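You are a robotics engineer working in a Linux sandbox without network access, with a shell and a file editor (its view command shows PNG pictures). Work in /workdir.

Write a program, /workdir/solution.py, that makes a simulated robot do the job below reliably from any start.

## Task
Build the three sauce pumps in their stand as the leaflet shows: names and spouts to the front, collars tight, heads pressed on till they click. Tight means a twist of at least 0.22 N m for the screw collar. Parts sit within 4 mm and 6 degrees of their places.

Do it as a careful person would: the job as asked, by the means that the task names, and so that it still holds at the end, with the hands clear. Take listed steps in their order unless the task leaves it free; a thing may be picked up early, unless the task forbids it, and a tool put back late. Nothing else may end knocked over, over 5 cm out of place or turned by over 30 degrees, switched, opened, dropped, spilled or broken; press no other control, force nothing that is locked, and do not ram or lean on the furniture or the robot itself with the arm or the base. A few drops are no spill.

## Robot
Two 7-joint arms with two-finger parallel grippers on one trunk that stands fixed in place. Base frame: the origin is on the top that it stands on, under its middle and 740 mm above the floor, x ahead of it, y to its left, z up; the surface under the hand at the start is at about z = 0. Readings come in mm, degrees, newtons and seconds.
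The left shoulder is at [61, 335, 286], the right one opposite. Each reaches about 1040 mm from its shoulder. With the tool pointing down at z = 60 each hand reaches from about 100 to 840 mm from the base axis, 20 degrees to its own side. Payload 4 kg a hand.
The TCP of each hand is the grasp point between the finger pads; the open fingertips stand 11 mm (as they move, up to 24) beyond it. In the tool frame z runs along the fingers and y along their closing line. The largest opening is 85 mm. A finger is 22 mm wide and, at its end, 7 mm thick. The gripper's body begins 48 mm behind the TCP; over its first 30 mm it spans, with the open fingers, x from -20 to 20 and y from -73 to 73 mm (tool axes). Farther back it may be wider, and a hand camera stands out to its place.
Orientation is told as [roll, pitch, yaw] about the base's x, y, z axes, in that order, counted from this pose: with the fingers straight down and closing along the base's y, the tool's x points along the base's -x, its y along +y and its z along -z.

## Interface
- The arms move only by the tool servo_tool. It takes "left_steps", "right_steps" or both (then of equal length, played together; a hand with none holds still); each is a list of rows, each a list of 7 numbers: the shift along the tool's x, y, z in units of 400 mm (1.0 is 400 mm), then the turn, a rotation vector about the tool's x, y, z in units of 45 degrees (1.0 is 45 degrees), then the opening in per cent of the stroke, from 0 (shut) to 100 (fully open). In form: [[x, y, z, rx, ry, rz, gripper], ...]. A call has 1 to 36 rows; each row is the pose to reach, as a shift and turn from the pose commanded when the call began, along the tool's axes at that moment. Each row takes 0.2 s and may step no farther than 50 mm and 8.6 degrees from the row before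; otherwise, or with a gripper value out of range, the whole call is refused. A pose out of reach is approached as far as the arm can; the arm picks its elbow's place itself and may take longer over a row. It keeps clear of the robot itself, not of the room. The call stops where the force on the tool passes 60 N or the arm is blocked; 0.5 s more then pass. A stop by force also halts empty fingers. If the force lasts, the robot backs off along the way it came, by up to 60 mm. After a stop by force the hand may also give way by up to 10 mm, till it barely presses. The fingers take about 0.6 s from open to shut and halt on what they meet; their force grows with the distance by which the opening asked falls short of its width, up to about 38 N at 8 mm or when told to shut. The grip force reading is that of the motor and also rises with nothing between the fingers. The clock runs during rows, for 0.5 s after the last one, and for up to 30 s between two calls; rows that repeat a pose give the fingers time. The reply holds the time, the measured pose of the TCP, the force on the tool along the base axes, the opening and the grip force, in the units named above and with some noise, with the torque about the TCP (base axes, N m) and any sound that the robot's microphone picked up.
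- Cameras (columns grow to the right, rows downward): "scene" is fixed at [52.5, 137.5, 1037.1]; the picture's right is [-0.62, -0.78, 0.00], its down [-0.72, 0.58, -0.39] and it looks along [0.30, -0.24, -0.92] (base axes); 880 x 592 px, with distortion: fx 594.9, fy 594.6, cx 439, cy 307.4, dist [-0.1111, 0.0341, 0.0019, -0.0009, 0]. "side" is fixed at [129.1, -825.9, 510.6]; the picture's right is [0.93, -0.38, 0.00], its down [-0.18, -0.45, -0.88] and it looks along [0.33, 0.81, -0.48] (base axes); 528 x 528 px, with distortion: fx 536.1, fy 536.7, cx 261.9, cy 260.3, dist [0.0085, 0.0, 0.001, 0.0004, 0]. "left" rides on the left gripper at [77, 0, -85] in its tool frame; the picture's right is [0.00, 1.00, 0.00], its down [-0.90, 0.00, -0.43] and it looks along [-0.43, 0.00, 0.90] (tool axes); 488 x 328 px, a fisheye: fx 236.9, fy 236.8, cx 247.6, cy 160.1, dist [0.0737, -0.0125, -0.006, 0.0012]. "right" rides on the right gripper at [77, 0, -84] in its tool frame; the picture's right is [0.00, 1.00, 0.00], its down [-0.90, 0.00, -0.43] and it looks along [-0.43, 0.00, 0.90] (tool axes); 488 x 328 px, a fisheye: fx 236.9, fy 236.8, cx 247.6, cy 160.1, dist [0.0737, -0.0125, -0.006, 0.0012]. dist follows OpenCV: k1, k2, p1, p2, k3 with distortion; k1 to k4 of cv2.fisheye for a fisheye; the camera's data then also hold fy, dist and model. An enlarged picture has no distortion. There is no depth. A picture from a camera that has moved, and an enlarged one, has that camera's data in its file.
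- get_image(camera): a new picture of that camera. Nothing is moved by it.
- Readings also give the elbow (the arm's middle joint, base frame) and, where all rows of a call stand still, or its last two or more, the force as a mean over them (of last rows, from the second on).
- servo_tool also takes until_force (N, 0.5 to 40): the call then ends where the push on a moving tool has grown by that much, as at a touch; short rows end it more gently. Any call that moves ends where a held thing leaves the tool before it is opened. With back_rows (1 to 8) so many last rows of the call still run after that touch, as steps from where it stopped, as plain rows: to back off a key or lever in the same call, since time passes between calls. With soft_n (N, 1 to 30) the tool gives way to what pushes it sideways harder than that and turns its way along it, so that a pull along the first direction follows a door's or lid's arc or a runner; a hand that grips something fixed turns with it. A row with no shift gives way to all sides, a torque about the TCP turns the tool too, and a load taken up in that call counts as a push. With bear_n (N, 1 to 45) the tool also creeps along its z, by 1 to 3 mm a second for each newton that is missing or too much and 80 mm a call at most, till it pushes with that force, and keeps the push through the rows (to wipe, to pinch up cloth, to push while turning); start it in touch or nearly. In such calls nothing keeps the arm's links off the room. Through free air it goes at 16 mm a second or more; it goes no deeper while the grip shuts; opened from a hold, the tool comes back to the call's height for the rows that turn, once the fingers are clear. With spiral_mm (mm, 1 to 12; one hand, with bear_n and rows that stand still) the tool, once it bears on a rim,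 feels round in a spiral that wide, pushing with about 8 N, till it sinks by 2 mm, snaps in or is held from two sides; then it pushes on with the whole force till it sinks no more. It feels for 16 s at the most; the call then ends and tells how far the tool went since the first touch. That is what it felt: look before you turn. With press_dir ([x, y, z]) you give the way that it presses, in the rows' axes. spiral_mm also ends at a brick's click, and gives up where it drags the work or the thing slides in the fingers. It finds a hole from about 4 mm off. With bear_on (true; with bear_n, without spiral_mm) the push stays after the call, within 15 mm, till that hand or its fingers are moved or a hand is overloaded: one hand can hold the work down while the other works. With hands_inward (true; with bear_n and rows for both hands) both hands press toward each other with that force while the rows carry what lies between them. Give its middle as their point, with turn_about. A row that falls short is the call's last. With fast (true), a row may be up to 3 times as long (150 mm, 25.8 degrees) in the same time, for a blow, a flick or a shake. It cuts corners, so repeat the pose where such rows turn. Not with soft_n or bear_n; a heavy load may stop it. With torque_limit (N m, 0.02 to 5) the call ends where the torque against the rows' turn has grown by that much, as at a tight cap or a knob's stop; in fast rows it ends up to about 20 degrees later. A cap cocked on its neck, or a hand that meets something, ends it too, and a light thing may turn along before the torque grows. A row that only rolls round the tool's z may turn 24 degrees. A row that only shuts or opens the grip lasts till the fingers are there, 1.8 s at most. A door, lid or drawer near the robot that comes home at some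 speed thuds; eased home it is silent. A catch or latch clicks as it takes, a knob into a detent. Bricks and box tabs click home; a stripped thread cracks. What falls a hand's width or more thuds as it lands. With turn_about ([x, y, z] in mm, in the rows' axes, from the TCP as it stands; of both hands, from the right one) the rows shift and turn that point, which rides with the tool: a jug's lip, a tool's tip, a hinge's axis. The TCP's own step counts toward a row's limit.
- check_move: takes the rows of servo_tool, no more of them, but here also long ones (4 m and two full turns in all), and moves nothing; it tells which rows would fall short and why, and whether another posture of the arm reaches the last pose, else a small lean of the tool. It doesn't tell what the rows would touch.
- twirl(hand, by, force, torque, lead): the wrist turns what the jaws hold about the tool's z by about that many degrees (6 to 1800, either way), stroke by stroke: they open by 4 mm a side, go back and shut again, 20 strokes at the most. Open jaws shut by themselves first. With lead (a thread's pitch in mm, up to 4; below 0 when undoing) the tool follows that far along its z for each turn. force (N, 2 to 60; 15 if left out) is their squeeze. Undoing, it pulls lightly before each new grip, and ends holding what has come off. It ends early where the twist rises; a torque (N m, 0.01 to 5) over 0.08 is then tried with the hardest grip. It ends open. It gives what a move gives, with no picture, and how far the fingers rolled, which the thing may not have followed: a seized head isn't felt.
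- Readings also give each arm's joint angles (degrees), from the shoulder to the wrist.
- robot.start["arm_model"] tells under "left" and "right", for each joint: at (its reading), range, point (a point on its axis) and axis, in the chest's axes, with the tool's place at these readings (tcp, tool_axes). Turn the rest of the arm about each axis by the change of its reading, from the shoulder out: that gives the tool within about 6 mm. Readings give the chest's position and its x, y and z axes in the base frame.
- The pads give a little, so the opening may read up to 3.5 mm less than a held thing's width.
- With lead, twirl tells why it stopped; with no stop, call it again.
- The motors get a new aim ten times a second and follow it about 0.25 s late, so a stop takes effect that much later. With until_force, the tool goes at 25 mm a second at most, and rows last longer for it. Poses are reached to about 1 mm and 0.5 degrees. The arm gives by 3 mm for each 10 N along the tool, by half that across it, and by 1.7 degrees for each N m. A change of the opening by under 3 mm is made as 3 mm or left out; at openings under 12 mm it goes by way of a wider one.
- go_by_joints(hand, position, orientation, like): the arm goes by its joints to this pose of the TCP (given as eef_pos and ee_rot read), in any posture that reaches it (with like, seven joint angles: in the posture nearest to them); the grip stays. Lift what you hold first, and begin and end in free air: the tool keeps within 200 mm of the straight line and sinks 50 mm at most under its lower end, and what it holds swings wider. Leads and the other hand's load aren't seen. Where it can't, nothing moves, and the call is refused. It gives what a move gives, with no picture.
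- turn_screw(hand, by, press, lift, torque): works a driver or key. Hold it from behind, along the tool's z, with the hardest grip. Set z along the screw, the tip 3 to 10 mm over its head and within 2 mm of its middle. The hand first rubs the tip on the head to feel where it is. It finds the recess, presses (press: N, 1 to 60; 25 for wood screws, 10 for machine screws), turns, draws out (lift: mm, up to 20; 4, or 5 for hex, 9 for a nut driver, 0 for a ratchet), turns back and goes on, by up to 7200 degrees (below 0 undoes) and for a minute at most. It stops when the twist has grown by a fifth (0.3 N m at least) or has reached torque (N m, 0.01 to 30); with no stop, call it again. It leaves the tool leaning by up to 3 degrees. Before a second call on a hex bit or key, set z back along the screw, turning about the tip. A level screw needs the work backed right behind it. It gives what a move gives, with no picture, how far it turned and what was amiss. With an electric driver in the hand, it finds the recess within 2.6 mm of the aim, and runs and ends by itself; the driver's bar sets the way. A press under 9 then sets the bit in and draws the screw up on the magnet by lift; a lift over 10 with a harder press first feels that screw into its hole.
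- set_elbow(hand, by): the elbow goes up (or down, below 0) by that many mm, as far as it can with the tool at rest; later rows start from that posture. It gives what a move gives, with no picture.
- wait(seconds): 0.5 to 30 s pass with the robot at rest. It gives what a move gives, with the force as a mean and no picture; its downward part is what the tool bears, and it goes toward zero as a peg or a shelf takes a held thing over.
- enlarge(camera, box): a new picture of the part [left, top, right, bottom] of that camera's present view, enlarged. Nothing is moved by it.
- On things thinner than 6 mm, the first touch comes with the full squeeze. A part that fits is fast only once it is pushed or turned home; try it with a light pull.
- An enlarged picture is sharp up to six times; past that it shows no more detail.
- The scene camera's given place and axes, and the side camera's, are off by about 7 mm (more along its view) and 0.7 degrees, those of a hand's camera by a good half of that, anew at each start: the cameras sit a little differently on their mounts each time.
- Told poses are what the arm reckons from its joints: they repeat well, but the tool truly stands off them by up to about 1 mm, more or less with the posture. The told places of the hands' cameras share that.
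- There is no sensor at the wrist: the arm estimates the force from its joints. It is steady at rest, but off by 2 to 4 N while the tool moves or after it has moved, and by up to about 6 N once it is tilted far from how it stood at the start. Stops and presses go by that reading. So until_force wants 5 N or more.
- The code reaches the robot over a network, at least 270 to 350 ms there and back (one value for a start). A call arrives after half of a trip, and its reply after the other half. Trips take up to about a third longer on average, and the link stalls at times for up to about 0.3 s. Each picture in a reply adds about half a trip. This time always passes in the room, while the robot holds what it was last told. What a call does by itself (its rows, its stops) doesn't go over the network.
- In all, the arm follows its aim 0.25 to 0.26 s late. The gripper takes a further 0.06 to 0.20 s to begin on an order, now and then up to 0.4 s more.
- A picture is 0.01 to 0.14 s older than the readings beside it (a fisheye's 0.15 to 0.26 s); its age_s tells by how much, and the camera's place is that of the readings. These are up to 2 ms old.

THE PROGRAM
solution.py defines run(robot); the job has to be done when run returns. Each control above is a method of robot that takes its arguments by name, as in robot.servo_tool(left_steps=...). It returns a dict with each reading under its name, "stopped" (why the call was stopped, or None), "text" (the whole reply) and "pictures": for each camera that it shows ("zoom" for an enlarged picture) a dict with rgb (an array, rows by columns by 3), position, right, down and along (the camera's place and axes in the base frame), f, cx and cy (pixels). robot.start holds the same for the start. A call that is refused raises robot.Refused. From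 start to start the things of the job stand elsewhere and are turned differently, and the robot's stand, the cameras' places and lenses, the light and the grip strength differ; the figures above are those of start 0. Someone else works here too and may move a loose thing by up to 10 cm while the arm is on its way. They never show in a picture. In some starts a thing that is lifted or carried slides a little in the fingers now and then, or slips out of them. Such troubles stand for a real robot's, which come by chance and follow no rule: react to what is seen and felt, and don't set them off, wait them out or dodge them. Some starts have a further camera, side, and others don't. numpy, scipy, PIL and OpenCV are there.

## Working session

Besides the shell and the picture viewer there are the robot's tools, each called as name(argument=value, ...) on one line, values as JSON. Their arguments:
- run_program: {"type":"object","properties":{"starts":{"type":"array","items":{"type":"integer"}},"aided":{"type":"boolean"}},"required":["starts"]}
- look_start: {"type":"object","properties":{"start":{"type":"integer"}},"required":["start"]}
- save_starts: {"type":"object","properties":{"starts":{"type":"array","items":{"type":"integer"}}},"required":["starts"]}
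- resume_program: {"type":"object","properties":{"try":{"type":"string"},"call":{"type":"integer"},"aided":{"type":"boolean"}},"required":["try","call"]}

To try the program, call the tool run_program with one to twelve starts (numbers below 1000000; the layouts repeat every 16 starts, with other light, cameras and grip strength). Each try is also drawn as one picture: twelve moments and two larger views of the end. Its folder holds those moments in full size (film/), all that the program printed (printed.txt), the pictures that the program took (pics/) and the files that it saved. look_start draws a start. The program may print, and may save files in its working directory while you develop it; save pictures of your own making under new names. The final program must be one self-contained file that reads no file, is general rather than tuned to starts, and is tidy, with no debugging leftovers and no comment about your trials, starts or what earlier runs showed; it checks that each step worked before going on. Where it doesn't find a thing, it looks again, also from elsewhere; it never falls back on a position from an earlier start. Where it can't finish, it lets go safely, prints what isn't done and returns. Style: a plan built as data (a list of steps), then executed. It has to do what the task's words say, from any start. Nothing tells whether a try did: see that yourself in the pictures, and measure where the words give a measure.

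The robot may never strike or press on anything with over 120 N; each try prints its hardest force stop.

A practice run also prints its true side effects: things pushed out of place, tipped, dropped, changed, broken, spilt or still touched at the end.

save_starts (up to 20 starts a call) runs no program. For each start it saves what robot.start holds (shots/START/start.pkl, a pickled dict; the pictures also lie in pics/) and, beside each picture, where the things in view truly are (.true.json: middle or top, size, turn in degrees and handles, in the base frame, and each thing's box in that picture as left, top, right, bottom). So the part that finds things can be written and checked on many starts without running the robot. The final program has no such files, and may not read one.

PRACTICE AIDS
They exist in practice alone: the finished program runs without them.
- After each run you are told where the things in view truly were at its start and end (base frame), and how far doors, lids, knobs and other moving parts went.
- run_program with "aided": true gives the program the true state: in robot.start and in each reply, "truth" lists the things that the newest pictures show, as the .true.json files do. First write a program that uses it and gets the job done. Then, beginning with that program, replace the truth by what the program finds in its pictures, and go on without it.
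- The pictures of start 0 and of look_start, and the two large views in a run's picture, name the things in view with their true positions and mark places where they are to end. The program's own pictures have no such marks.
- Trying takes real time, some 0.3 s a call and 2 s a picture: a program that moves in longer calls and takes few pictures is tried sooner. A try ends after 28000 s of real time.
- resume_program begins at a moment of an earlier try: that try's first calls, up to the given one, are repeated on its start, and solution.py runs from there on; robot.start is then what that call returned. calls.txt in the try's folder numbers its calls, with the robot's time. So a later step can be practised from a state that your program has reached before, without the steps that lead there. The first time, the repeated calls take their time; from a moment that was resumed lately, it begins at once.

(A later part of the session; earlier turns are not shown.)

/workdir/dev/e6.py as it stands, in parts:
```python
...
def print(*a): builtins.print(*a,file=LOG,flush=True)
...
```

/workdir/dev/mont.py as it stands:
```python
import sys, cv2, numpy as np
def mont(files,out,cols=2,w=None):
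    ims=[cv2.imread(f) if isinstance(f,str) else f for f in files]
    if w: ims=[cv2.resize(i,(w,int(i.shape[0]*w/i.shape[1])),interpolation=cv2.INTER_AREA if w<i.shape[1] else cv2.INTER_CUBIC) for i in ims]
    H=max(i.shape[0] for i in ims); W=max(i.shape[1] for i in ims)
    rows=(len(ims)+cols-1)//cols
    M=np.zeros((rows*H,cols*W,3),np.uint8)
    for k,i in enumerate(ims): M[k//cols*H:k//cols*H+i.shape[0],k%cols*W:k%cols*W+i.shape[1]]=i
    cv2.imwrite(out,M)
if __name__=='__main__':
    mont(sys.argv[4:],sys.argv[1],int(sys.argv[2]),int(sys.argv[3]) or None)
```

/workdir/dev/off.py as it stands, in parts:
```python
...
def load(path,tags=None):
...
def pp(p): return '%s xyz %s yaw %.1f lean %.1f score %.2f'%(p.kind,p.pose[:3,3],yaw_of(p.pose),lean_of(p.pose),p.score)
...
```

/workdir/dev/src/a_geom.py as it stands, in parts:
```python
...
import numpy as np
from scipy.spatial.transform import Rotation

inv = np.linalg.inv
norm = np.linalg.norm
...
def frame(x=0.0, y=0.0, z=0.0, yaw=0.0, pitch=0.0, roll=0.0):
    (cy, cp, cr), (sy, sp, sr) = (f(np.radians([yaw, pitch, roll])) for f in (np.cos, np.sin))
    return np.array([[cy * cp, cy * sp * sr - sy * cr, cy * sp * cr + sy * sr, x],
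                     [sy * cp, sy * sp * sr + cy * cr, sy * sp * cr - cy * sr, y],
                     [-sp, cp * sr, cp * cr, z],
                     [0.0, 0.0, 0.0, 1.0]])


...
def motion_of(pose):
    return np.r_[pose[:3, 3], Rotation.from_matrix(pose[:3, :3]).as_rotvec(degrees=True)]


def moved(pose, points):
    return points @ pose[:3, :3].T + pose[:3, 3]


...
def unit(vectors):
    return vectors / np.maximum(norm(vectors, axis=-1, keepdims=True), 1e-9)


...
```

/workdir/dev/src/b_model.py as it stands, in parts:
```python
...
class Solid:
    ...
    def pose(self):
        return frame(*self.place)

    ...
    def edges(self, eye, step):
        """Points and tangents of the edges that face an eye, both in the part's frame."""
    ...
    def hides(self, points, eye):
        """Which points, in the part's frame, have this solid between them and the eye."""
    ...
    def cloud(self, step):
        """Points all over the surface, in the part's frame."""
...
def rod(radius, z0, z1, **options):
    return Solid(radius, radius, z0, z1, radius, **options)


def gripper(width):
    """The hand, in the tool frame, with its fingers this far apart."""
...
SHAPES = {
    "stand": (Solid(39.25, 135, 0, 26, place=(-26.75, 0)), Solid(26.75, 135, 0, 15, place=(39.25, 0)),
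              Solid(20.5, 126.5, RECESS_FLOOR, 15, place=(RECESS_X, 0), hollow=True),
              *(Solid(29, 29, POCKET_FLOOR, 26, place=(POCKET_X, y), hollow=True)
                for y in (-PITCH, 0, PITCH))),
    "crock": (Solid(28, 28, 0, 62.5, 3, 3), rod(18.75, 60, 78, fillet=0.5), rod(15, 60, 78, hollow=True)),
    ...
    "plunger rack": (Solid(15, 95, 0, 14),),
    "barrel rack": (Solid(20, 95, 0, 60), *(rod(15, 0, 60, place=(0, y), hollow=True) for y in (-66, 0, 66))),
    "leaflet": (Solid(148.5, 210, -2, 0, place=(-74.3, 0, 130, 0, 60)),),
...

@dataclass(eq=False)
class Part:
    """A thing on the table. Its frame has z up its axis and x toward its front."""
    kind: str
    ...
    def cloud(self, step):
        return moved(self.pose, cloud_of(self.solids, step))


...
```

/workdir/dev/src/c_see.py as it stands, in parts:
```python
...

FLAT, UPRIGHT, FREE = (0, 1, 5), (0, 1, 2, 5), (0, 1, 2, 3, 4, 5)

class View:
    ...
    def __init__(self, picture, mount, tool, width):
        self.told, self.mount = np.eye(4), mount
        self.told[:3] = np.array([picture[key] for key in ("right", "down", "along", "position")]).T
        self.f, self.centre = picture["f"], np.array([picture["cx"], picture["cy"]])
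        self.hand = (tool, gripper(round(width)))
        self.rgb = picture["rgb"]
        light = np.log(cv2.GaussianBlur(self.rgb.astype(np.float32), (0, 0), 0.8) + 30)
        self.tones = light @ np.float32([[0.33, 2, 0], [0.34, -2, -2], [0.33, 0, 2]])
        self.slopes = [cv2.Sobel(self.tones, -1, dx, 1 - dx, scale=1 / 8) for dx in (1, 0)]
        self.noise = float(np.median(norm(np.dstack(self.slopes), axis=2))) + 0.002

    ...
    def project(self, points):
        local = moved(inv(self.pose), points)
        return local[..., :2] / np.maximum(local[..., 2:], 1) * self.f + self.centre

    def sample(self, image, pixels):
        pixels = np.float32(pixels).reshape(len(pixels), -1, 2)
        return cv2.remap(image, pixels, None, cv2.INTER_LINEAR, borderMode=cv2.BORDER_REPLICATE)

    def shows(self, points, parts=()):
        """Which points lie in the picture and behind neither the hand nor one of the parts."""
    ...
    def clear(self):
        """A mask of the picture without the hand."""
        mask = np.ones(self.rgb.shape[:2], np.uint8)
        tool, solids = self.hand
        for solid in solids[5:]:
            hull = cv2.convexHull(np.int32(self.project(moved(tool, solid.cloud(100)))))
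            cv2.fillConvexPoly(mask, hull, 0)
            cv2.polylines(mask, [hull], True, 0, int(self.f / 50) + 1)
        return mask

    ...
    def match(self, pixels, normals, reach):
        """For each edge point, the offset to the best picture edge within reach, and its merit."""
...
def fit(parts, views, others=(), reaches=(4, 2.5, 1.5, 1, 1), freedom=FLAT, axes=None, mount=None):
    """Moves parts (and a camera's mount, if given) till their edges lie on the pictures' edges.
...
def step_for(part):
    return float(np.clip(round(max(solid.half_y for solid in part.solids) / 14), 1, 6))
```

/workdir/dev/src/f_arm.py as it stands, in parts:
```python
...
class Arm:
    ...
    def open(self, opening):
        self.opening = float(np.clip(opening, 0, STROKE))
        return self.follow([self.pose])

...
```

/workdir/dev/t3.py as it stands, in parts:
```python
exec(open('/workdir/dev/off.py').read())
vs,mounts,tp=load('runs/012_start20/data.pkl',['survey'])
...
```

```bash
cd /workdir && cat > dev/src/c_seek.py <<'EOF'


class Sweep:
    """Edge directions in level planes over a square of the table, merged from several views."""

    def __init__(self, views, centre, half, cell):
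        self.views, self.cell, self.planes = views, cell, {}
        self.corner, self.size = np.asarray(centre[:2]) - half, cv2.getOptimalDFTSize(int(2 * half / cell))

    def plane(self, z):
        """The spectrum of the edge directions at one height, as complex numbers of double angle."""
        if z not in self.planes:
            total, weights = np.zeros((self.size,) * 2, np.complex64), np.zeros((self.size,) * 2, np.float32)
            grid = np.array([[self.cell, 0, self.corner[0]], [0, self.cell, self.corner[1]], [0, 0, z], [0, 0, 1]])
            for view in self.views:
                warp = np.c_[np.diag([view.f, view.f, 0])[:, :2], [*view.centre, 1]] @ inv(view.pose)[:3] @ grid
                level = lambda image, size: cv2.warpPerspective(
                    image, warp, size, flags=cv2.INTER_LINEAR | cv2.WARP_INVERSE_MAP)
                depth = np.float32(warp[2, 2] + warp[2, 0] * np.arange(self.size)
                                   + warp[2, 1] * np.arange(self.size)[:, None])
                valid = cv2.erode(level(view.clear(), depth.shape), None, iterations=2) * (depth > 40) * (depth < 900)
                x, y, width, height = cv2.boundingRect(valid)
                if min(width, height) < 5:
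                    continue
                cut = np.s_[y:y + height, x:x + width]
                pixels = view.f * self.cell / np.maximum(depth[cut], 40)
                blur = float(np.median(pixels)) / 2
                tones = cv2.GaussianBlur(view.tones, (0, 0), blur) if blur > 0.8 else view.tones
                tones = level(tones, (x + width, y + height))[cut]
                slope = cv2.Sobel(tones, -1, 1, 0, scale=1 / 8) + 1j * cv2.Sobel(tones, -1, 0, 1, scale=1 / 8)
                energy = (np.abs(slope) ** 2).sum(2)
                weight = valid[cut] * np.minimum(pixels, 1.5) ** 2
                total[cut] += weight * (slope ** 2).sum(2) / (
                    (energy + cv2.dilate(energy, None)) / 2 + 9 * view.noise ** 2 * np.minimum(pixels, 2) ** 2)
                weights[cut] += weight
            self.planes[z] = fft.fft2(total / (weights + 0.1))
        return self.planes[z]

    def search(self, kind, rest, count):
        """The likeliest poses of a part that lies as `rest` does, anywhere and at any yaw."""
        eye, model = moved(inv(rest), np.array([0, 0, 3000.0])), Part(kind, rest)
        found = [solid.edges(eye, self.cell) for solid in model.solids if solid.drawn]
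        points, tangents = (np.vstack(column) for column in zip(*found))
        seen = ~np.any([solid.hides(points, eye) for solid in model.solids if not solid.hollow], axis=0)
        points, tangents = moved(rest, points[seen]), tangents[seen] @ rest[:3, :3].T
        spots, lines = points @ [1, 1j, 0] / self.cell, -(tangents @ [1, 1j, 0]) ** 2
        levels = np.rint(points[:, 2] / 3).astype(int) * 3
        period = SYMMETRY[kind] if abs(rest[2, 2]) > 0.99 else 360
        yaws = np.linspace(0, period, int(np.radians(period) * np.abs(spots).max() / 2.5) + 1, endpoint=False)
        best, best_yaw = np.full((self.size,) * 2, -1.0), np.zeros((self.size,) * 2)
        for yaw in yaws:
            turn, spectrum = np.exp(1j * np.radians(yaw)), 0
            for z in np.unique(levels):
                stencil, at = np.zeros((self.size,) * 2, np.complex64), spots[levels == z] * turn
                np.add.at(stencil, tuple(np.rint([at.imag, at.real]).astype(int) % self.size), lines[levels == z] * turn ** 2)
                spectrum = spectrum + self.plane(z) * fft.fft2(stencil).conj()
            score = fft.ifft2(spectrum).real / len(points)
            best_yaw[score > best], best = yaw, np.maximum(best, score)
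        rows, columns = np.nonzero(best == cv2.dilate(best, None, iterations=int(10 / self.cell)))
        order = np.argsort(-best[rows, columns])[:count]
        return [Part(kind, frame(*(self.corner + self.cell * np.array([column, row])), yaw=best_yaw[row, column])
                     @ rest, best[row, column]) for row, column in zip(rows[order], columns[order])]


def tint(part, views, parts=()):
    """A part's median brightness, redness and blueness, less those of the table round it."""
    surface = part.cloud(3 * step_for(part))
    middle = surface.mean(0) * [1, 1, 0]
    spokes = surface * [1, 1, 0] - middle
    ground = middle + spokes + 25 * unit(spokes)
    tints, weights = [], []
    for view in views:
        own, around_it = (points[view.shows(points, {part, *parts})] for points in (surface, ground))
        if min(len(own), len(around_it)) > 5:
            tones = [np.median(view.sample(view.tones, view.project(points))[:, 0], axis=0)
                     for points in (own, around_it)]
            tints.append(tones[0] - tones[1])
            weights.append(len(own) * view.f / norm(view.pose[:3, 3] - middle))
    return np.average(tints, axis=0, weights=weights) if tints else np.zeros(3)
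EOF
python3 - <<'EOF'
s=open('/workdir/dev/src/a_geom.py').read()
s=s.replace("from scipy.spatial","from scipy import fft\nfrom scipy.spatial")
open('/workdir/dev/src/a_geom.py','w').write(s)
s=open('/workdir/dev/src/b_model.py').read()
s=s.replace('''

@dataclass(eq=False)''','''SHAPES["full rack"] = SHAPES["plunger rack"] + tuple(
    rod(radius, z0, z1, place=(0, y)) for y in (-66, 0, 66) for radius, z0, z1 in ((6, 14, 47), (4, 47, 55)))
SYMMETRY = {"stand": 360, "crock": 90, "barrel": 0, "collar": 0, "plunger": 0, "head": 360, "pan": 180,
            "plunger rack": 180, "full rack": 180, "barrel rack": 180}


@dataclass(eq=False)''')
open('/workdir/dev/src/b_model.py','w').write(s)
s=open('/workdir/dev/src/c_see.py').read()
s=s.replace('''        mask = np.ones(self.rgb.shape[:2], np.uint8)
        tool, solids = self.hand
        for solid in solids[5:]:
            hull = cv2.convexHull(np.int32(self.project(moved(tool, solid.cloud(100)))))
            cv2.fillConvexPoly(mask, hull, 0)
            cv2.polylines(mask, [hull], True, 0, int(self.f / 50) + 1)
        return mask''','''        if np.abs(self.mount - self.masked_for).max() > 0.5:
            self.mask, self.masked_for = np.ones(self.rgb.shape[:2], np.uint8), self.mount.copy()
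            for corners in self.hand:
                hull = cv2.convexHull(np.int32(self.project(corners)))
                cv2.fillConvexPoly(self.mask, hull, 0)
                cv2.polylines(self.mask, [hull], True, 0, int(self.f / 50) + 1)
        return self.mask''')
s=s.replace('''        self.hand = (tool, gripper(round(width)))''','''        self.hand = [moved(tool, solid.cloud(100)) for solid in gripper(round(width))[5:]]
        self.mask, self.masked_for = None, 0''')
open('/workdir/dev/src/c_see.py','w').write(s)
EOF
cat > dev/t4.py <<'EOF'
exec(open('/workdir/dev/off.py').read())
for run in sys.argv[1:]:
    vs,mounts,tp=load(glob.glob(f'runs/01[12]_start{run}/data.pkl')[0])
    sv=[v for v in vs if v.tag=='survey']
    t=time.time()
    c=Sweep(sv,(400,-200),700,4).search('stand',np.eye(4),3)
    print(run,'truth',pp(tp[0]),time.time()-t)
    for p in c:
        s=p.score; fit([p],sv,reaches=(8,5,3,2)); print('   %.2f'%s,pp(p),tint(p,sv))
    st=max(c,key=lambda p:p.score)
    for side in mounts:
        v=[x for x in vs if x.side==side]
        if sum(x.tag=='calib' for x in v)>=3: fit([st],v,reaches=(12,8,6,4,3,2,1.5,1),mount=mounts[side]); print(side,motion_of(mounts[side]),pp(st))
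    sw=Sweep(sv,(st.pose[:2,3]+[-30,0]),540,1.5); sw2=Sweep(sv,(st.pose[:2,3]+[-30,0]),540,3)
    for kind,n in (('crock',6),('barrel',6),('collar',6),('head',6),('plunger',6),('pan',3),('full rack',3),('barrel rack',3)):
        t=time.time()
        c=(sw2 if n==3 else sw).search(kind,frame(z=5 if kind=='plunger' else 0),n); t=time.time()-t
        print(kind,'%.1fs'%t)
        for p in c:
            s=p.score; fit([p],sv,reaches=(4,2,2))
            d=min([norm(q.pose[:2,3]-p.pose[:2,3]) for q in tp if q.kind==kind.replace('full rack','plunger')],default=-1)
            print('   %.2f'%s,pp(p),tint(p,sv),'err %.1f'%d if d<10 else '')
EOF
python3 dev/t4.py 21 23
```

```text
21 truth stand xyz [448.  25.   0.] yaw -177.0 lean 0.0 score 0.00 0.9942724704742432
   0.32 stand xyz [443.46  24.84   0.  ] yaw -176.8 lean 0.0 score 0.51 [ 0.36 -0.27  0.37]
   0.29 stand xyz [495.97  27.72   0.  ] yaw 3.3 lean 0.0 score 0.39 [ 0.09 -0.03  0.06]
   0.26 stand xyz [185.37  -8.55   0.  ] yaw 176.3 lean 0.0 score 0.17 [-0.03 -0.02  0.02]
left [ 0.27  4.04 -7.09 -0.15 -0.    0.15] stand xyz [446.51  25.06   0.  ] yaw -177.3 lean 0.0 score 0.73
right [-0.22 -1.9  -1.26  0.09 -0.28 -0.29] stand xyz [446.99  24.96   0.  ] yaw -177.1 lean 0.0 score 0.63
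crock 0.7s
   0.62 crock xyz [490.93 306.14   0.  ] yaw 66.9 lean 0.0 score 0.62 [-0.37  0.65  0.11] err 1.4
   0.57 crock xyz [234.44 304.57   0.  ] yaw 80.8 lean 0.0 score 0.56 [-0.48  0.1  -0.05] err 0.7
   0.47 crock xyz [664.46 266.29   0.  ] yaw 38.9 lean 0.0 score 0.50 [-0.1   0.02 -0.47] err 0.9
   0.29 crock xyz [671.83 507.32   0.  ] yaw -0.0 lean 0.0 score 0.17 [ 0.   -0.03  0.02] 
   0.24 crock xyz [ 666.05 -411.59    0.  ] yaw 0.5 lean 0.0 score 0.13 [-0.08  0.08 -0.1 ] 
   0.22 crock xyz [ 834.3 -133.6    0. ] yaw 72.0 lean 0.0 score 0.25 [ 0.29 -0.04  0.07] 
barrel 0.5s
   0.61 barrel xyz [307.27  25.98   0.  ] yaw -0.1 lean 0.0 score 0.65 [ 0.02 -0.19  0.3 ] err 0.7
   0.56 barrel xyz [ 641.91 -323.03    0.  ] yaw 0.4 lean 0.0 score 0.61 [ 0.07 -0.2   0.34] err 1.0
   0.55 barrel xyz [ 527.25 -286.17    0.  ] yaw 2.2 lean 0.0 score 0.62 [ 0.06 -0.23  0.36] err 0.8
   0.34 barrel xyz [490.71 311.58   0.  ] yaw 0.1 lean 0.0 score 0.28 [-0.43  0.59  0.26] 
   0.29 barrel xyz [234.03 307.05   0.  ] yaw -0.3 lean 0.0 score 0.22 [-0.65  0.2   0.04] 
   0.22 barrel xyz [666.77 262.09   0.  ] yaw -0.3 lean 0.0 score 0.21 [-0.04  0.01 -0.69] 
collar 0.6s
   0.72 collar xyz [398.75 337.99   0.  ] yaw -2.1 lean 0.0 score 0.78 [-0.55 -0.1   0.19] err 1.2
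   0.70 collar xyz [258.29 175.72   0.  ] yaw -3.0 lean 0.0 score 0.77 [-0.58 -0.08  0.19] err 1.7
   0.68 collar xyz [428.4  226.92   0.  ] yaw -1.7 lean 0.0 score 0.78 [-0.55 -0.09  0.18] err 0.6
   0.33 collar xyz [ 905.89 -105.74    0.  ] yaw -0.2 lean 0.0 score 0.20 [ 0.04 -0.1   0.03] 
   0.25 collar xyz [496.19 304.93   0.  ] yaw 2.6 lean 0.0 score 0.27 [-0.45  0.81  0.12] 
   0.25 collar xyz [156.49  99.68   0.  ] yaw 0.6 lean 0.0 score 0.18 [-0.45 -0.21  0.37] 
head 2.8s
   0.41 head xyz [336.01 -76.93   0.  ] yaw 24.4 lean 0.0 score 0.38 [-0.42 -0.02  0.04] err 1.2
   0.36 head xyz [ 439.02 -241.08    0.  ] yaw 91.4 lean 0.0 score 0.34 [-0.38 -0.06  0.07] 
   0.34 head xyz [ 235.11 -213.81    0.  ] yaw 153.7 lean 0.0 score 0.34 [-0.44 -0.02  0.06] err 1.9
   0.34 head xyz [905.28 -96.42   0.  ] yaw 170.8 lean 0.0 score 0.16 [-0.23 -0.12  0.17] 
   0.24 head xyz [484.52 546.34   0.  ] yaw 7.3 lean 0.0 score 0.25 [-0.2   0.03 -0.02] 
   0.24 head xyz [261.07 176.01   0.  ] yaw -166.0 lean 0.0 score 0.17 [-0.48 -0.23  0.38] 
plunger 0.5s
   0.54 plunger xyz [ 466.94 -160.9     5.  ] yaw -0.3 lean 0.0 score 0.40 [-0.2   0.07  0.  ] err 1.4
   0.51 plunger xyz [ 334.94 -159.13    5.  ] yaw 0.3 lean 0.0 score 0.41 [-0.27  0.1  -0.04] err 1.5
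   0.50 plunger xyz [ 401.02 -160.      5.  ] yaw -0.1 lean 0.0 score 0.42 [-0.14  0.02  0.01] err 1.4
   0.39 plunger xyz [482.3  555.11   5.  ] yaw -0.0 lean 0.0 score 0.29 [-0.26  0.1  -0.15] 
   0.34 plunger xyz [405.45 555.4    5.  ] yaw -0.0 lean 0.0 score 0.39 [-0.24  0.09 -0.13] 
   0.29 plunger xyz [565.83  52.88   5.  ] yaw 0.2 lean 0.0 score 0.26 [-0.32  0.12 -0.39] 
pan 0.2s
   0.65 pan xyz [149.62  -4.49   0.  ] yaw 177.1 lean 0.0 score 0.51 [-0.49 -0.12  0.22] err 0.6
   0.36 pan xyz [-30.09 171.34   0.  ] yaw 0.2 lean 0.0 score 0.23 [ 0.07  0.05 -0.07] 
   0.35 pan xyz [399.55  12.22   0.  ] yaw 3.0 lean 0.0 score 0.30 [ 0.15 -0.14  0.19] 
full rack 0.4s
   0.30 full rack xyz [ 401.42 -160.26    0.  ] yaw 88.8 lean 0.0 score 0.45 [-0.05  0.06 -0.03] err 1.4
   0.27 full rack xyz [155.4   25.28   0.  ] yaw -0.1 lean 0.0 score 0.17 [-0.31 -0.23  0.38] 
   0.26 full rack xyz [152.32 -32.13   0.  ] yaw 175.9 lean 0.0 score 0.21 [-0.39 -0.24  0.38] 
barrel rack 0.2s
   0.23 barrel rack xyz [ 417.71 -344.39    0.  ] yaw 92.1 lean 0.0 score 0.23 [-0.29  0.14 -0.13] err -1.0
   0.18 barrel rack xyz [ 599.93 -425.19    0.  ] yaw 92.1 lean 0.0 score 0.13 [-0.03  0.05 -0.05] err -1.0
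   0.17 barrel rack xyz [ 563.39 -103.37    0.  ] yaw 0.3 lean 0.0 score 0.22 [-0.02 -0.16  0.26] err -1.0
23 truth stand xyz [ 376. -459.    0.] yaw -179.0 lean 0.0 score 0.00 0.9769439697265625
   0.37 stand xyz [ 426.09 -454.15    0.  ] yaw 0.7 lean 0.0 score 0.36 [ 0.12 -0.12  0.11]
   0.31 stand xyz [ 425.89 -434.85    0.  ] yaw 0.7 lean 0.0 score 0.32 [ 0.09 -0.07  0.04]
   0.30 stand xyz [ 503.98 -444.52    0.  ] yaw -176.3 lean 0.0 score 0.24 [-0.08  0.03 -0.03]
right [-4.53  0.99 -8.41 -0.05  0.26 -0.07] stand xyz [ 428.69 -457.44    0.  ] yaw 1.5 lean 0.0 score 0.52
crock 0.6s
   0.52 crock xyz [ 333.42 -274.2     0.  ] yaw 8.8 lean 0.0 score 0.43 [-0.4   0.62 -0.  ] err 0.5
   0.49 crock xyz [ 465.27 -113.24    0.  ] yaw 71.2 lean 0.0 score 0.51 [-0.46  0.12 -0.04] err 0.8
   0.47 crock xyz [ 426.76 -250.03    0.  ] yaw 35.4 lean 0.0 score 0.46 [-0.19  0.08 -0.77] err 0.2
   0.30 crock xyz [ 515.15 -803.4     0.  ] yaw 21.6 lean 0.0 score 0.26 [-0.   -0.02  0.02] 
   0.29 crock xyz [ 199.55 -965.14    0.  ] yaw -0.3 lean 0.0 score 0.20 [-0.64 -0.08  0.2 ] 
   0.28 crock xyz [ 510.92 -539.97    0.  ] yaw 1.5 lean 0.0 score 0.21 [-0.12 -0.13  0.2 ] 
barrel 0.4s
   0.58 barrel xyz [ 519.51 -805.91    0.  ] yaw 0.2 lean 0.0 score 0.57 [ 0.09 -0.21  0.37] err 1.2
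   0.56 barrel xyz [ 198.28 -772.16    0.  ] yaw -0.2 lean 0.0 score 0.66 [ 0.04 -0.2   0.32] err 0.9
   0.53 barrel xyz [ 135.87 -445.74    0.  ] yaw 0.0 lean 0.0 score 0.47 [-0.11 -0.14  0.28] err 1.2
   0.36 barrel xyz [ 465.05 -112.31    0.  ] yaw -0.3 lean 0.0 score 0.31 [-0.61  0.08  0.17] 
   0.29 barrel xyz [ 330.98 -276.23    0.  ] yaw 0.1 lean 0.0 score 0.22 [-0.57  1.01  0.29] 
   0.27 barrel xyz [ 427.62 -246.17    0.  ] yaw -1.4 lean 0.0 score 0.27 [-0.31  0.06 -0.98] 
collar 0.5s
   0.60 collar xyz [ 225.09 -243.12    0.  ] yaw 2.6 lean 0.0 score 0.58 [-0.54 -0.11  0.22] err 0.9
   0.59 collar xyz [ 139.9  -228.16    0.  ] yaw 1.8 lean 0.0 score 0.54 [-0.58 -0.12  0.21] err 1.1
   0.57 collar xyz [ 331.55 -139.55    0.  ] yaw 0.2 lean 0.0 score 0.59 [-0.55 -0.12  0.24] err 0.7
   0.39 collar xyz [ 844.57 -660.78    0.  ] yaw 0.5 lean 0.0 score 0.29 [-0.12 -0.07  0.07] 
   0.30 collar xyz [ 554.59 -826.19    0.  ] yaw 0.0 lean 0.0 score 0.24 [ 0.05 -0.18  0.33] 
   0.27 collar xyz [ 452.25 -813.27    0.  ] yaw -0.1 lean 0.0 score 0.24 [-0.04  0.04 -0.03] 
head 2.6s
   0.43 head xyz [ 244.38 -666.84    0.  ] yaw 92.0 lean 0.0 score 0.33 [-0.27 -0.    0.03] err 0.5
   0.42 head xyz [ 566.3  -832.19    0.  ] yaw -10.4 lean 0.0 score 0.31 [ 0.16 -0.26  0.44] 
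   0.40 head xyz [ 350.55 -631.71    0.  ] yaw -40.6 lean 0.0 score 0.36 [-0.31 -0.05  0.08] err 0.5
   0.38 head xyz [ 456.92 -654.29    0.  ] yaw -10.1 lean 0.0 score 0.28 [-0.32 -0.04  0.09] 
   0.37 head xyz [ 782.83 -544.35    0.  ] yaw 74.7 lean 0.0 score 0.27 [ 0.07 -0.01  0.01] 
   0.37 head xyz [ 843.29 -669.96    0.  ] yaw -87.6 lean 0.0 score 0.22 [-0.38 -0.03  0.03] 
plunger 0.5s
   0.58 plunger xyz [ 355.19 -734.24    5.  ] yaw 0.3 lean 0.0 score 0.42 [-0.08  0.01  0.09] err 0.8
   0.58 plunger xyz [ 289.19 -732.21    5.  ] yaw 1.8 lean 0.0 score 0.41 [-0.12 -0.01  0.1 ] err 0.8
   0.54 plunger xyz [ 420.68 -735.71    5.  ] yaw -0.0 lean 0.0 score 0.32 [-0.11  0.04  0.03] err 1.3
   0.42 plunger xyz [ 547.13 -820.73    5.  ] yaw 0.0 lean 0.0 score 0.19 [ 0.17 -0.27  0.43] 
   0.34 plunger xyz [ 739.43 -394.23    5.  ] yaw 0.1 lean 0.0 score 0.19 [ 0.21 -0.12  0.01] 
   0.34 plunger xyz [ 602.62 -429.17    5.  ] yaw 0.0 lean 0.0 score 0.16 [-0.05  0.   -0.  ] 
pan 0.2s
   0.74 pan xyz [ 230.5  -481.83    0.  ] yaw 3.4 lean 0.0 score 0.57 [-0.6 -0.1  0.2] err 1.0
   0.53 pan xyz [ 233.42 -530.47    0.  ] yaw 3.4 lean 0.0 score 0.45 [-0.49 -0.1   0.19] 
   0.52 pan xyz [ 232.74 -514.44    0.  ] yaw 3.4 lean 0.0 score 0.44 [-0.51 -0.1   0.21] 
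full rack 0.4s
   0.37 full rack xyz [ 354.82 -734.07    0.  ] yaw 88.3 lean 0.0 score 0.45 [-0.06  0.07 -0.  ] err 0.9
   0.27 full rack xyz [ 235.62 -511.54    0.  ] yaw 3.9 lean 0.0 score 0.22 [-0.45 -0.25  0.39] 
   0.26 full rack xyz [ 232.51 -454.67    0.  ] yaw 4.1 lean 0.0 score 0.21 [-0.52 -0.27  0.41] 
barrel rack 0.1s
   0.40 barrel rack xyz [ 374.37 -801.96    0.  ] yaw 88.3 lean 0.0 score 0.30 [-0.1   0.17 -0.17] err -1.0
   0.26 barrel rack xyz [ 437.41 -805.67    0.  ] yaw 88.0 lean 0.0 score 0.24 [ 0.03  0.08 -0.05] err -1.0
   0.23 barrel rack xyz [ 305.47 -799.71    0.  ] yaw 87.1 lean 0.0 score 0.20 [-0.01  0.1  -0.09] err -1.0
```

```bash
cd /workdir && sed -i 's/np.array(\[0, 0, 3000.0\])/np.array([1, 2, 3000.0])/' dev/src/c_seek.py && cat > dev/t5.py <<'EOF'
exec(open('/workdir/dev/off.py').read())
import dataclasses, collections
class One:
    def __init__(s,p,i): s.pose=p.pose; s.solids=tuple(dataclasses.replace(x,drawn=(j==i)) for j,x in enumerate(p.solids))
acc=collections.defaultdict(list)
keep=[]
for f in sorted(glob.glob('runs/01[12]_start*/data.pkl')):
    vs,mounts,tp=load(f)
    st=tp[0]
    sv=[v for v in vs if v.tag=='survey']
    for side in mounts:
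        v=[x for x in vs if x.side==side]
        if sum(x.tag=='calib' for x in v)>=3:
            ps=[Part(p.kind,p.pose.copy()) for p in tp if p.tilt==0 and p.kind!='plunger']
            sw=Sweep(v,(st.pose[:2,3]+[-30,0]),540,3)
            fit(ps,v,reaches=(10,7,5,3,2,1.5,1,1),mount=mounts[side])
            sw=Sweep(v,(st.pose[:2,3]+[-30,0]),540,3)
            if side=='right':
                for k in ('full rack','barrel rack'):
                    r=sw.search(k,np.eye(4),1); fit(r,v,reaches=(4,2,2)); ps+=r
            print(f,side,motion_of(mounts[side]),'d',np.mean([p.pose[:2,3]-q.pose[:2,3] for p,q in zip(ps,[p for p in tp if p.tilt==0 and p.kind!='plunger'])],0))
            for p in ps:
                for i,s in enumerate(p.solids):
                    for w in v:
                        if w.tag!='calib' and 'rack' not in p.kind: continue
                        pts,px,n,g=w.edges(One(p,i),ps[:0]+[q for q in ps if q is not p],2)
                        if len(pts)<5: continue
                        sc=norm(g,axis=1); off,mer=w.match(px,n,np.maximum((4 if 'rack' in p.kind else 2)*sc,2.5))
                        T=p.pose@s.pose(); loc=moved(inv(T),pts); gl=g@T[:3,:3]
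                        core=np.array([s.half_x-s.corner,s.half_y-s.corner]); o=loc[:,:2]-np.clip(loc[:,:2],-core+0.5*(core>1),core-0.5*(core>1)); o=unit(o)
                        top=np.abs(loc[:,2]-s.z1)<s.fillet+0.5; bot=np.abs(loc[:,2]-s.z0)<s.fillet+0.5
                        rows=np.c_[gl[:,0]*np.maximum(o[:,0],0),gl[:,0]*np.minimum(o[:,0],0),gl[:,1]*o[:,1],gl[:,2]*top,gl[:,2]*bot]
                        acc[p.kind,i].append((rows,off,mer,sc))
for k in sorted(acc):
    A,b,m,sc=(np.concatenate(x) for x in zip(*acc[k])); w=m.copy()
    for it in range(8):
        x=np.linalg.solve((A.T*w)@A+np.eye(5)*3,(A.T*w)@b); w=m/(1+((b-A@x)/0.7)**2)**2
    print(k,len(b),'d(+x,-x,y,z1,z0)',x,'merit %.2f'%m.mean(),'mad %.2f'%np.median(np.abs(b-A@x)/sc))
EOF
time python3 dev/t5.py
```

```text
runs/011_start21/data.pkl left [ 0.04  3.47 -5.6  -0.12  0.05  0.1 ] d [-1.14 -0.51]
runs/011_start21/data.pkl right [-0.15 -2.43 -0.08  0.1  -0.3  -0.25] d [-0.25 -0.45]
runs/012_start16/data.pkl left [ 3.82 -2.36  4.97 -0.2  -0.11  0.07] d [ 0.91 -0.11]
runs/012_start16/data.pkl right [ 0.88 -1.82  0.27 -0.11 -0.12  0.35] d [0.35 0.75]
runs/012_start19/data.pkl left [-1.61  1.54 -3.34 -0.02  0.11  0.46] d [0.62 0.21]
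runs/012_start19/data.pkl right [-0.95  3.52  1.04  0.11  0.07 -0.03] d [0.43 0.42]
runs/012_start20/data.pkl left [ 0.93  1.43 -4.65  0.25  0.16 -0.1 ] d [-0.32  0.25]
runs/012_start20/data.pkl right [-0.11  5.28 -3.7  -0.33 -0.02  0.19] d [-0.94  3.99]
runs/012_start22/data.pkl left [-2.53  9.22 -1.46  0.14  0.36 -0.04] d [0.59 0.14]
runs/012_start22/data.pkl right [ 2.33  2.72  7.51  0.21 -0.16  0.03] d [-0.45  0.22]
runs/012_start23/data.pkl right [-2.8   1.03 -8.65 -0.04 -0.05 -0.13] d [ 0.57 -0.43]
runs/012_start24/data.pkl right [-9.83  0.    1.23  0.41  0.67  0.65] d [-0.33 -0.63]
runs/012_start25/data.pkl right [-0.09 -1.85 -8.45  0.1   0.16 -0.42] d [-0.41 -0.06]
runs/012_start28/data.pkl left [-1.32  5.88 -6.47  0.24  0.28  0.47] d [-0.02 -0.45]
runs/012_start28/data.pkl right [ 3.69 -2.29  6.18 -0.06 -0.31 -0.23] d [-0.12 -1.84]
runs/012_start30/data.pkl right [ 4.01 -0.82 -3.5   0.31 -0.25 -0.13] d [-0.99 -0.59]
('barrel', 0) 654 d(+x,-x,y,z1,z0) [-0.02  0.   -0.29  0.    0.57] merit 0.48 mad 0.52
('barrel', 1) 595 d(+x,-x,y,z1,z0) [-0.36 -0.16 -0.36  0.13  0.11] merit 0.53 mad 0.32
('barrel', 2) 205 d(+x,-x,y,z1,z0) [-0.87  0.35 -0.72  0.    0.71] merit 0.53 mad 0.88
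('barrel', 3) 1457 d(+x,-x,y,z1,z0) [0.12 0.16 0.2  0.21 2.52] merit 0.86 mad 0.22
('barrel', 4) 919 d(+x,-x,y,z1,z0) [ 0.37  0.49  0.36 -0.21  0.32] merit 0.70 mad 0.34
('barrel', 5) 333 d(+x,-x,y,z1,z0) [0.18 0.53 0.36 0.3  0.  ] merit 0.88 mad 0.25
('barrel rack', 0) 11455 d(+x,-x,y,z1,z0) [ 0.15 -0.24  0.96 -0.01  0.15] merit 0.58 mad 1.46
('barrel rack', 1) 1616 d(+x,-x,y,z1,z0) [0.44 0.29 0.03 0.25 0.  ] merit 0.71 mad 0.77
('barrel rack', 2) 1372 d(+x,-x,y,z1,z0) [-0.26 -0.02  0.05  1.3   0.  ] merit 0.63 mad 1.77
('barrel rack', 3) 1766 d(+x,-x,y,z1,z0) [-0.15 -0.69 -0.53  3.33  0.  ] merit 0.48 mad 1.43
('collar', 0) 13120 d(+x,-x,y,z1,z0) [-0.05 -0.13  0.15 -0.68  1.28] merit 0.86 mad 0.39
('collar', 1) 3239 d(+x,-x,y,z1,z0) [-0.73 -0.79 -0.58  0.51  0.  ] merit 0.79 mad 0.42
('crock', 0) 4390 d(+x,-x,y,z1,z0) [-1.02 -1.04 -0.37 -0.03 -0.64] merit 0.71 mad 0.71
('crock', 1) 758 d(+x,-x,y,z1,z0) [ 0.38  0.25 -0.14 -0.01  0.  ] merit 0.73 mad 0.44
('crock', 2) 440 d(+x,-x,y,z1,z0) [0.75 0.19 0.39 0.42 0.  ] merit 0.87 mad 0.37
('full rack', 0) 13197 d(+x,-x,y,z1,z0) [ 0.64  1.27 -0.1   3.35  0.8 ] merit 0.63 mad 0.79
('full rack', 1) 2559 d(+x,-x,y,z1,z0) [-0.16  0.44  0.2   0.21  2.03] merit 0.50 mad 0.70
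('full rack', 2) 1066 d(+x,-x,y,z1,z0) [ 0.37  0.5   0.47 -0.54 -1.29] merit 0.58 mad 1.11
('full rack', 3) 2561 d(+x,-x,y,z1,z0) [0.2  0.41 0.27 0.16 1.26] merit 0.48 mad 0.71
('full rack', 4) 1066 d(+x,-x,y,z1,z0) [ 0.21 -0.28 -0.01 -0.11 -1.59] merit 0.57 mad 0.93
('full rack', 5) 2657 d(+x,-x,y,z1,z0) [0.42 0.62 0.27 0.06 1.92] merit 0.52 mad 0.76
('full rack', 6) 1114 d(+x,-x,y,z1,z0) [ 0.48 -0.28  0.29  0.03 -0.6 ] merit 0.57 mad 1.21
('head', 0) 9616 d(+x,-x,y,z1,z0) [-0.88 -0.72 -0.72 -0.41 -0.1 ] merit 0.76 mad 0.48
('head', 1) 5044 d(+x,-x,y,z1,z0) [-1.25  0.37 -0.32  0.1  -0.75] merit 0.66 mad 0.42
('head', 2) 2071 d(+x,-x,y,z1,z0) [-0.22 -0.66 -0.41 -1.48 -0.11] merit 0.47 mad 0.54
('pan', 0) 19391 d(+x,-x,y,z1,z0) [-0.46 -0.22 -0.29 -0.34  1.94] merit 0.75 mad 0.60
('pan', 1) 11872 d(+x,-x,y,z1,z0) [ 1.01  0.82  0.28 -0.45  0.  ] merit 0.82 mad 0.71
('stand', 0) 34403 d(+x,-x,y,z1,z0) [ 0.64  0.39 -0.01  0.52  4.13] merit 0.76 mad 0.41
('stand', 1) 28391 d(+x,-x,y,z1,z0) [-0.25 -0.22 -0.03 -1.23  0.41] merit 0.81 mad 0.43
('stand', 2) 26419 d(+x,-x,y,z1,z0) [-0.02  0.26 -0.15 -2.07  0.  ] merit 0.72 mad 0.44
('stand', 3) 9905 d(+x,-x,y,z1,z0) [ 0.51 -0.61  0.    0.21  0.  ] merit 0.72 mad 0.36
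('stand', 4) 11002 d(+x,-x,y,z1,z0) [ 0.72 -0.59  0.11  0.03  0.  ] merit 0.74 mad 0.33
('stand', 5) 9631 d(+x,-x,y,z1,z0) [ 0.72 -0.6   0.09 -0.06  0.  ] merit 0.73 mad 0.38
real	1m36.054s
user	2m41.577s
sys	0m1.225s
```

```bash
cd /workdir && python3 - <<'EOF'
s=open('dev/src/c_see.py').read()
s=s.replace('''        light = np.log(cv2.GaussianBlur(self.rgb.astype(np.float32), (0, 0), 0.8) + 30)
''','''        light = LIGHT(cv2.GaussianBlur(self.rgb.astype(np.float32), (0, 0), 0.8))
''').replace("FLAT, UPRIGHT","LIGHT=lambda x: np.log(x+30)\nFLAT, UPRIGHT")
open('dev/src/c_see.py','w').write(s)
s=open('dev/t5.py').read()
s=s.replace("acc=coll","LIGHT=eval('lambda x:'+sys.argv[1])\nacc=coll").replace("sorted(glob.glob('runs/01[12]_start*/data.pkl'))","[glob.glob(f'runs/01[12]_start{i}/data.pkl')[0] for i in (21,16,19,22,25)]").replace("            sw=Sweep(v,(st.pose[:2,3]+[-30,0]),540,3)\n            fit","            fit").replace("if side=='right':","if 0:")
s=s.replace("print(f,side","0 and print(f,side").replace("    print(k,len(b)","    if k[0] in sys.argv[2:]: print(k,len(b)")
open('dev/t5.py','w').write(s)
EOF
export OMP_NUM_THREADS=1 OPENBLAS_NUM_THREADS=1
(python3 dev/t5.py "x/150" head pan crock collar stand > v/o1.txt &  python3 dev/t5.py "(x/150)**1.6/1.6" head pan crock collar stand > v/o2.txt; wait); cat v/o1.txt; echo; cat v/o2.txt
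```

```text
('collar', 0) 8379 d(+x,-x,y,z1,z0) [ 0.16  0.1   0.24 -0.53  0.84] merit 0.86 mad 0.33
('collar', 1) 2097 d(+x,-x,y,z1,z0) [-0.44 -0.54 -0.31  0.46  0.  ] merit 0.80 mad 0.27
('crock', 0) 2082 d(+x,-x,y,z1,z0) [-0.74 -0.64 -0.74 -0.47 -1.01] merit 0.74 mad 0.52
('crock', 1) 264 d(+x,-x,y,z1,z0) [-0.29  0.22  0.12  0.33  0.  ] merit 0.71 mad 0.33
('crock', 2) 147 d(+x,-x,y,z1,z0) [0.8  0.01 0.96 0.14 0.  ] merit 0.91 mad 0.16
('head', 0) 5731 d(+x,-x,y,z1,z0) [-0.55 -0.54 -0.54 -0.46 -0.35] merit 0.77 mad 0.42
('head', 1) 2876 d(+x,-x,y,z1,z0) [-0.91  0.57 -0.11  0.14 -0.56] merit 0.65 mad 0.34
('head', 2) 1213 d(+x,-x,y,z1,z0) [ 0.06 -0.53 -0.2  -1.27 -0.06] merit 0.53 mad 0.45
('pan', 0) 7399 d(+x,-x,y,z1,z0) [-0.29 -0.05 -0.14 -0.25  2.19] merit 0.82 mad 0.40
('pan', 1) 4524 d(+x,-x,y,z1,z0) [ 1.52  0.41  1.21 -0.07  0.  ] merit 0.78 mad 0.73
('stand', 0) 19610 d(+x,-x,y,z1,z0) [ 0.46  0.27 -0.26  0.3   2.98] merit 0.83 mad 0.34
('stand', 1) 16488 d(+x,-x,y,z1,z0) [-0.63 -0.34 -0.25 -1.57 -0.25] merit 0.83 mad 0.36
('stand', 2) 15040 d(+x,-x,y,z1,z0) [-0.1   0.24 -0.07 -2.08  0.  ] merit 0.79 mad 0.37
('stand', 3) 5791 d(+x,-x,y,z1,z0) [ 0.59 -0.44  0.16  0.17  0.  ] merit 0.79 mad 0.29
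('stand', 4) 6257 d(+x,-x,y,z1,z0) [ 0.8  -0.34  0.26 -0.15  0.  ] merit 0.82 mad 0.28
('stand', 5) 5493 d(+x,-x,y,z1,z0) [ 0.78 -0.39  0.17 -0.22  0.  ] merit 0.81 mad 0.32

('collar', 0) 8424 d(+x,-x,y,z1,z0) [ 0.27  0.24  0.29 -0.3   0.54] merit 0.79 mad 0.34
('collar', 1) 2131 d(+x,-x,y,z1,z0) [-0.2  -0.28 -0.16  0.6   0.  ] merit 0.64 mad 0.23
('crock', 0) 2101 d(+x,-x,y,z1,z0) [-0.6  -0.41 -0.74 -0.43 -0.97] merit 0.67 mad 0.48
('crock', 1) 265 d(+x,-x,y,z1,z0) [-0.26  0.06 -0.12  0.36  0.  ] merit 0.73 mad 0.34
('crock', 2) 147 d(+x,-x,y,z1,z0) [1.02 0.1  1.01 0.23 0.  ] merit 0.86 mad 0.15
('head', 0) 5743 d(+x,-x,y,z1,z0) [-0.15 -0.25 -0.2  -0.82 -0.21] merit 0.71 mad 0.39
('head', 1) 2875 d(+x,-x,y,z1,z0) [-0.72  0.71  0.06  0.15 -0.31] merit 0.62 mad 0.34
('head', 2) 1222 d(+x,-x,y,z1,z0) [ 0.23 -0.3  -0.04 -1.05 -0.12] merit 0.52 mad 0.48
('pan', 0) 7385 d(+x,-x,y,z1,z0) [-0.02  0.05 -0.39 -0.12  1.31] merit 0.75 mad 0.46
('pan', 1) 4498 d(+x,-x,y,z1,z0) [1.64 1.05 1.23 0.26 0.  ] merit 0.65 mad 0.66
('stand', 0) 19670 d(+x,-x,y,z1,z0) [ 0.41  0.15 -0.39  0.24  2.68] merit 0.84 mad 0.32
('stand', 1) 16479 d(+x,-x,y,z1,z0) [-0.82 -0.37 -0.38 -1.67 -0.57] merit 0.82 mad 0.38
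('stand', 2) 15039 d(+x,-x,y,z1,z0) [-0.06  0.22 -0.02 -1.95  0.  ] merit 0.81 mad 0.37
('stand', 3) 5786 d(+x,-x,y,z1,z0) [ 0.69 -0.37  0.24  0.23  0.  ] merit 0.80 mad 0.28
('stand', 4) 6256 d(+x,-x,y,z1,z0) [ 0.87 -0.26  0.33 -0.09  0.  ] merit 0.83 mad 0.28
('stand', 5) 5488 d(+x,-x,y,z1,z0) [ 0.84 -0.33  0.26 -0.18  0.  ] merit 0.82 mad 0.31
```

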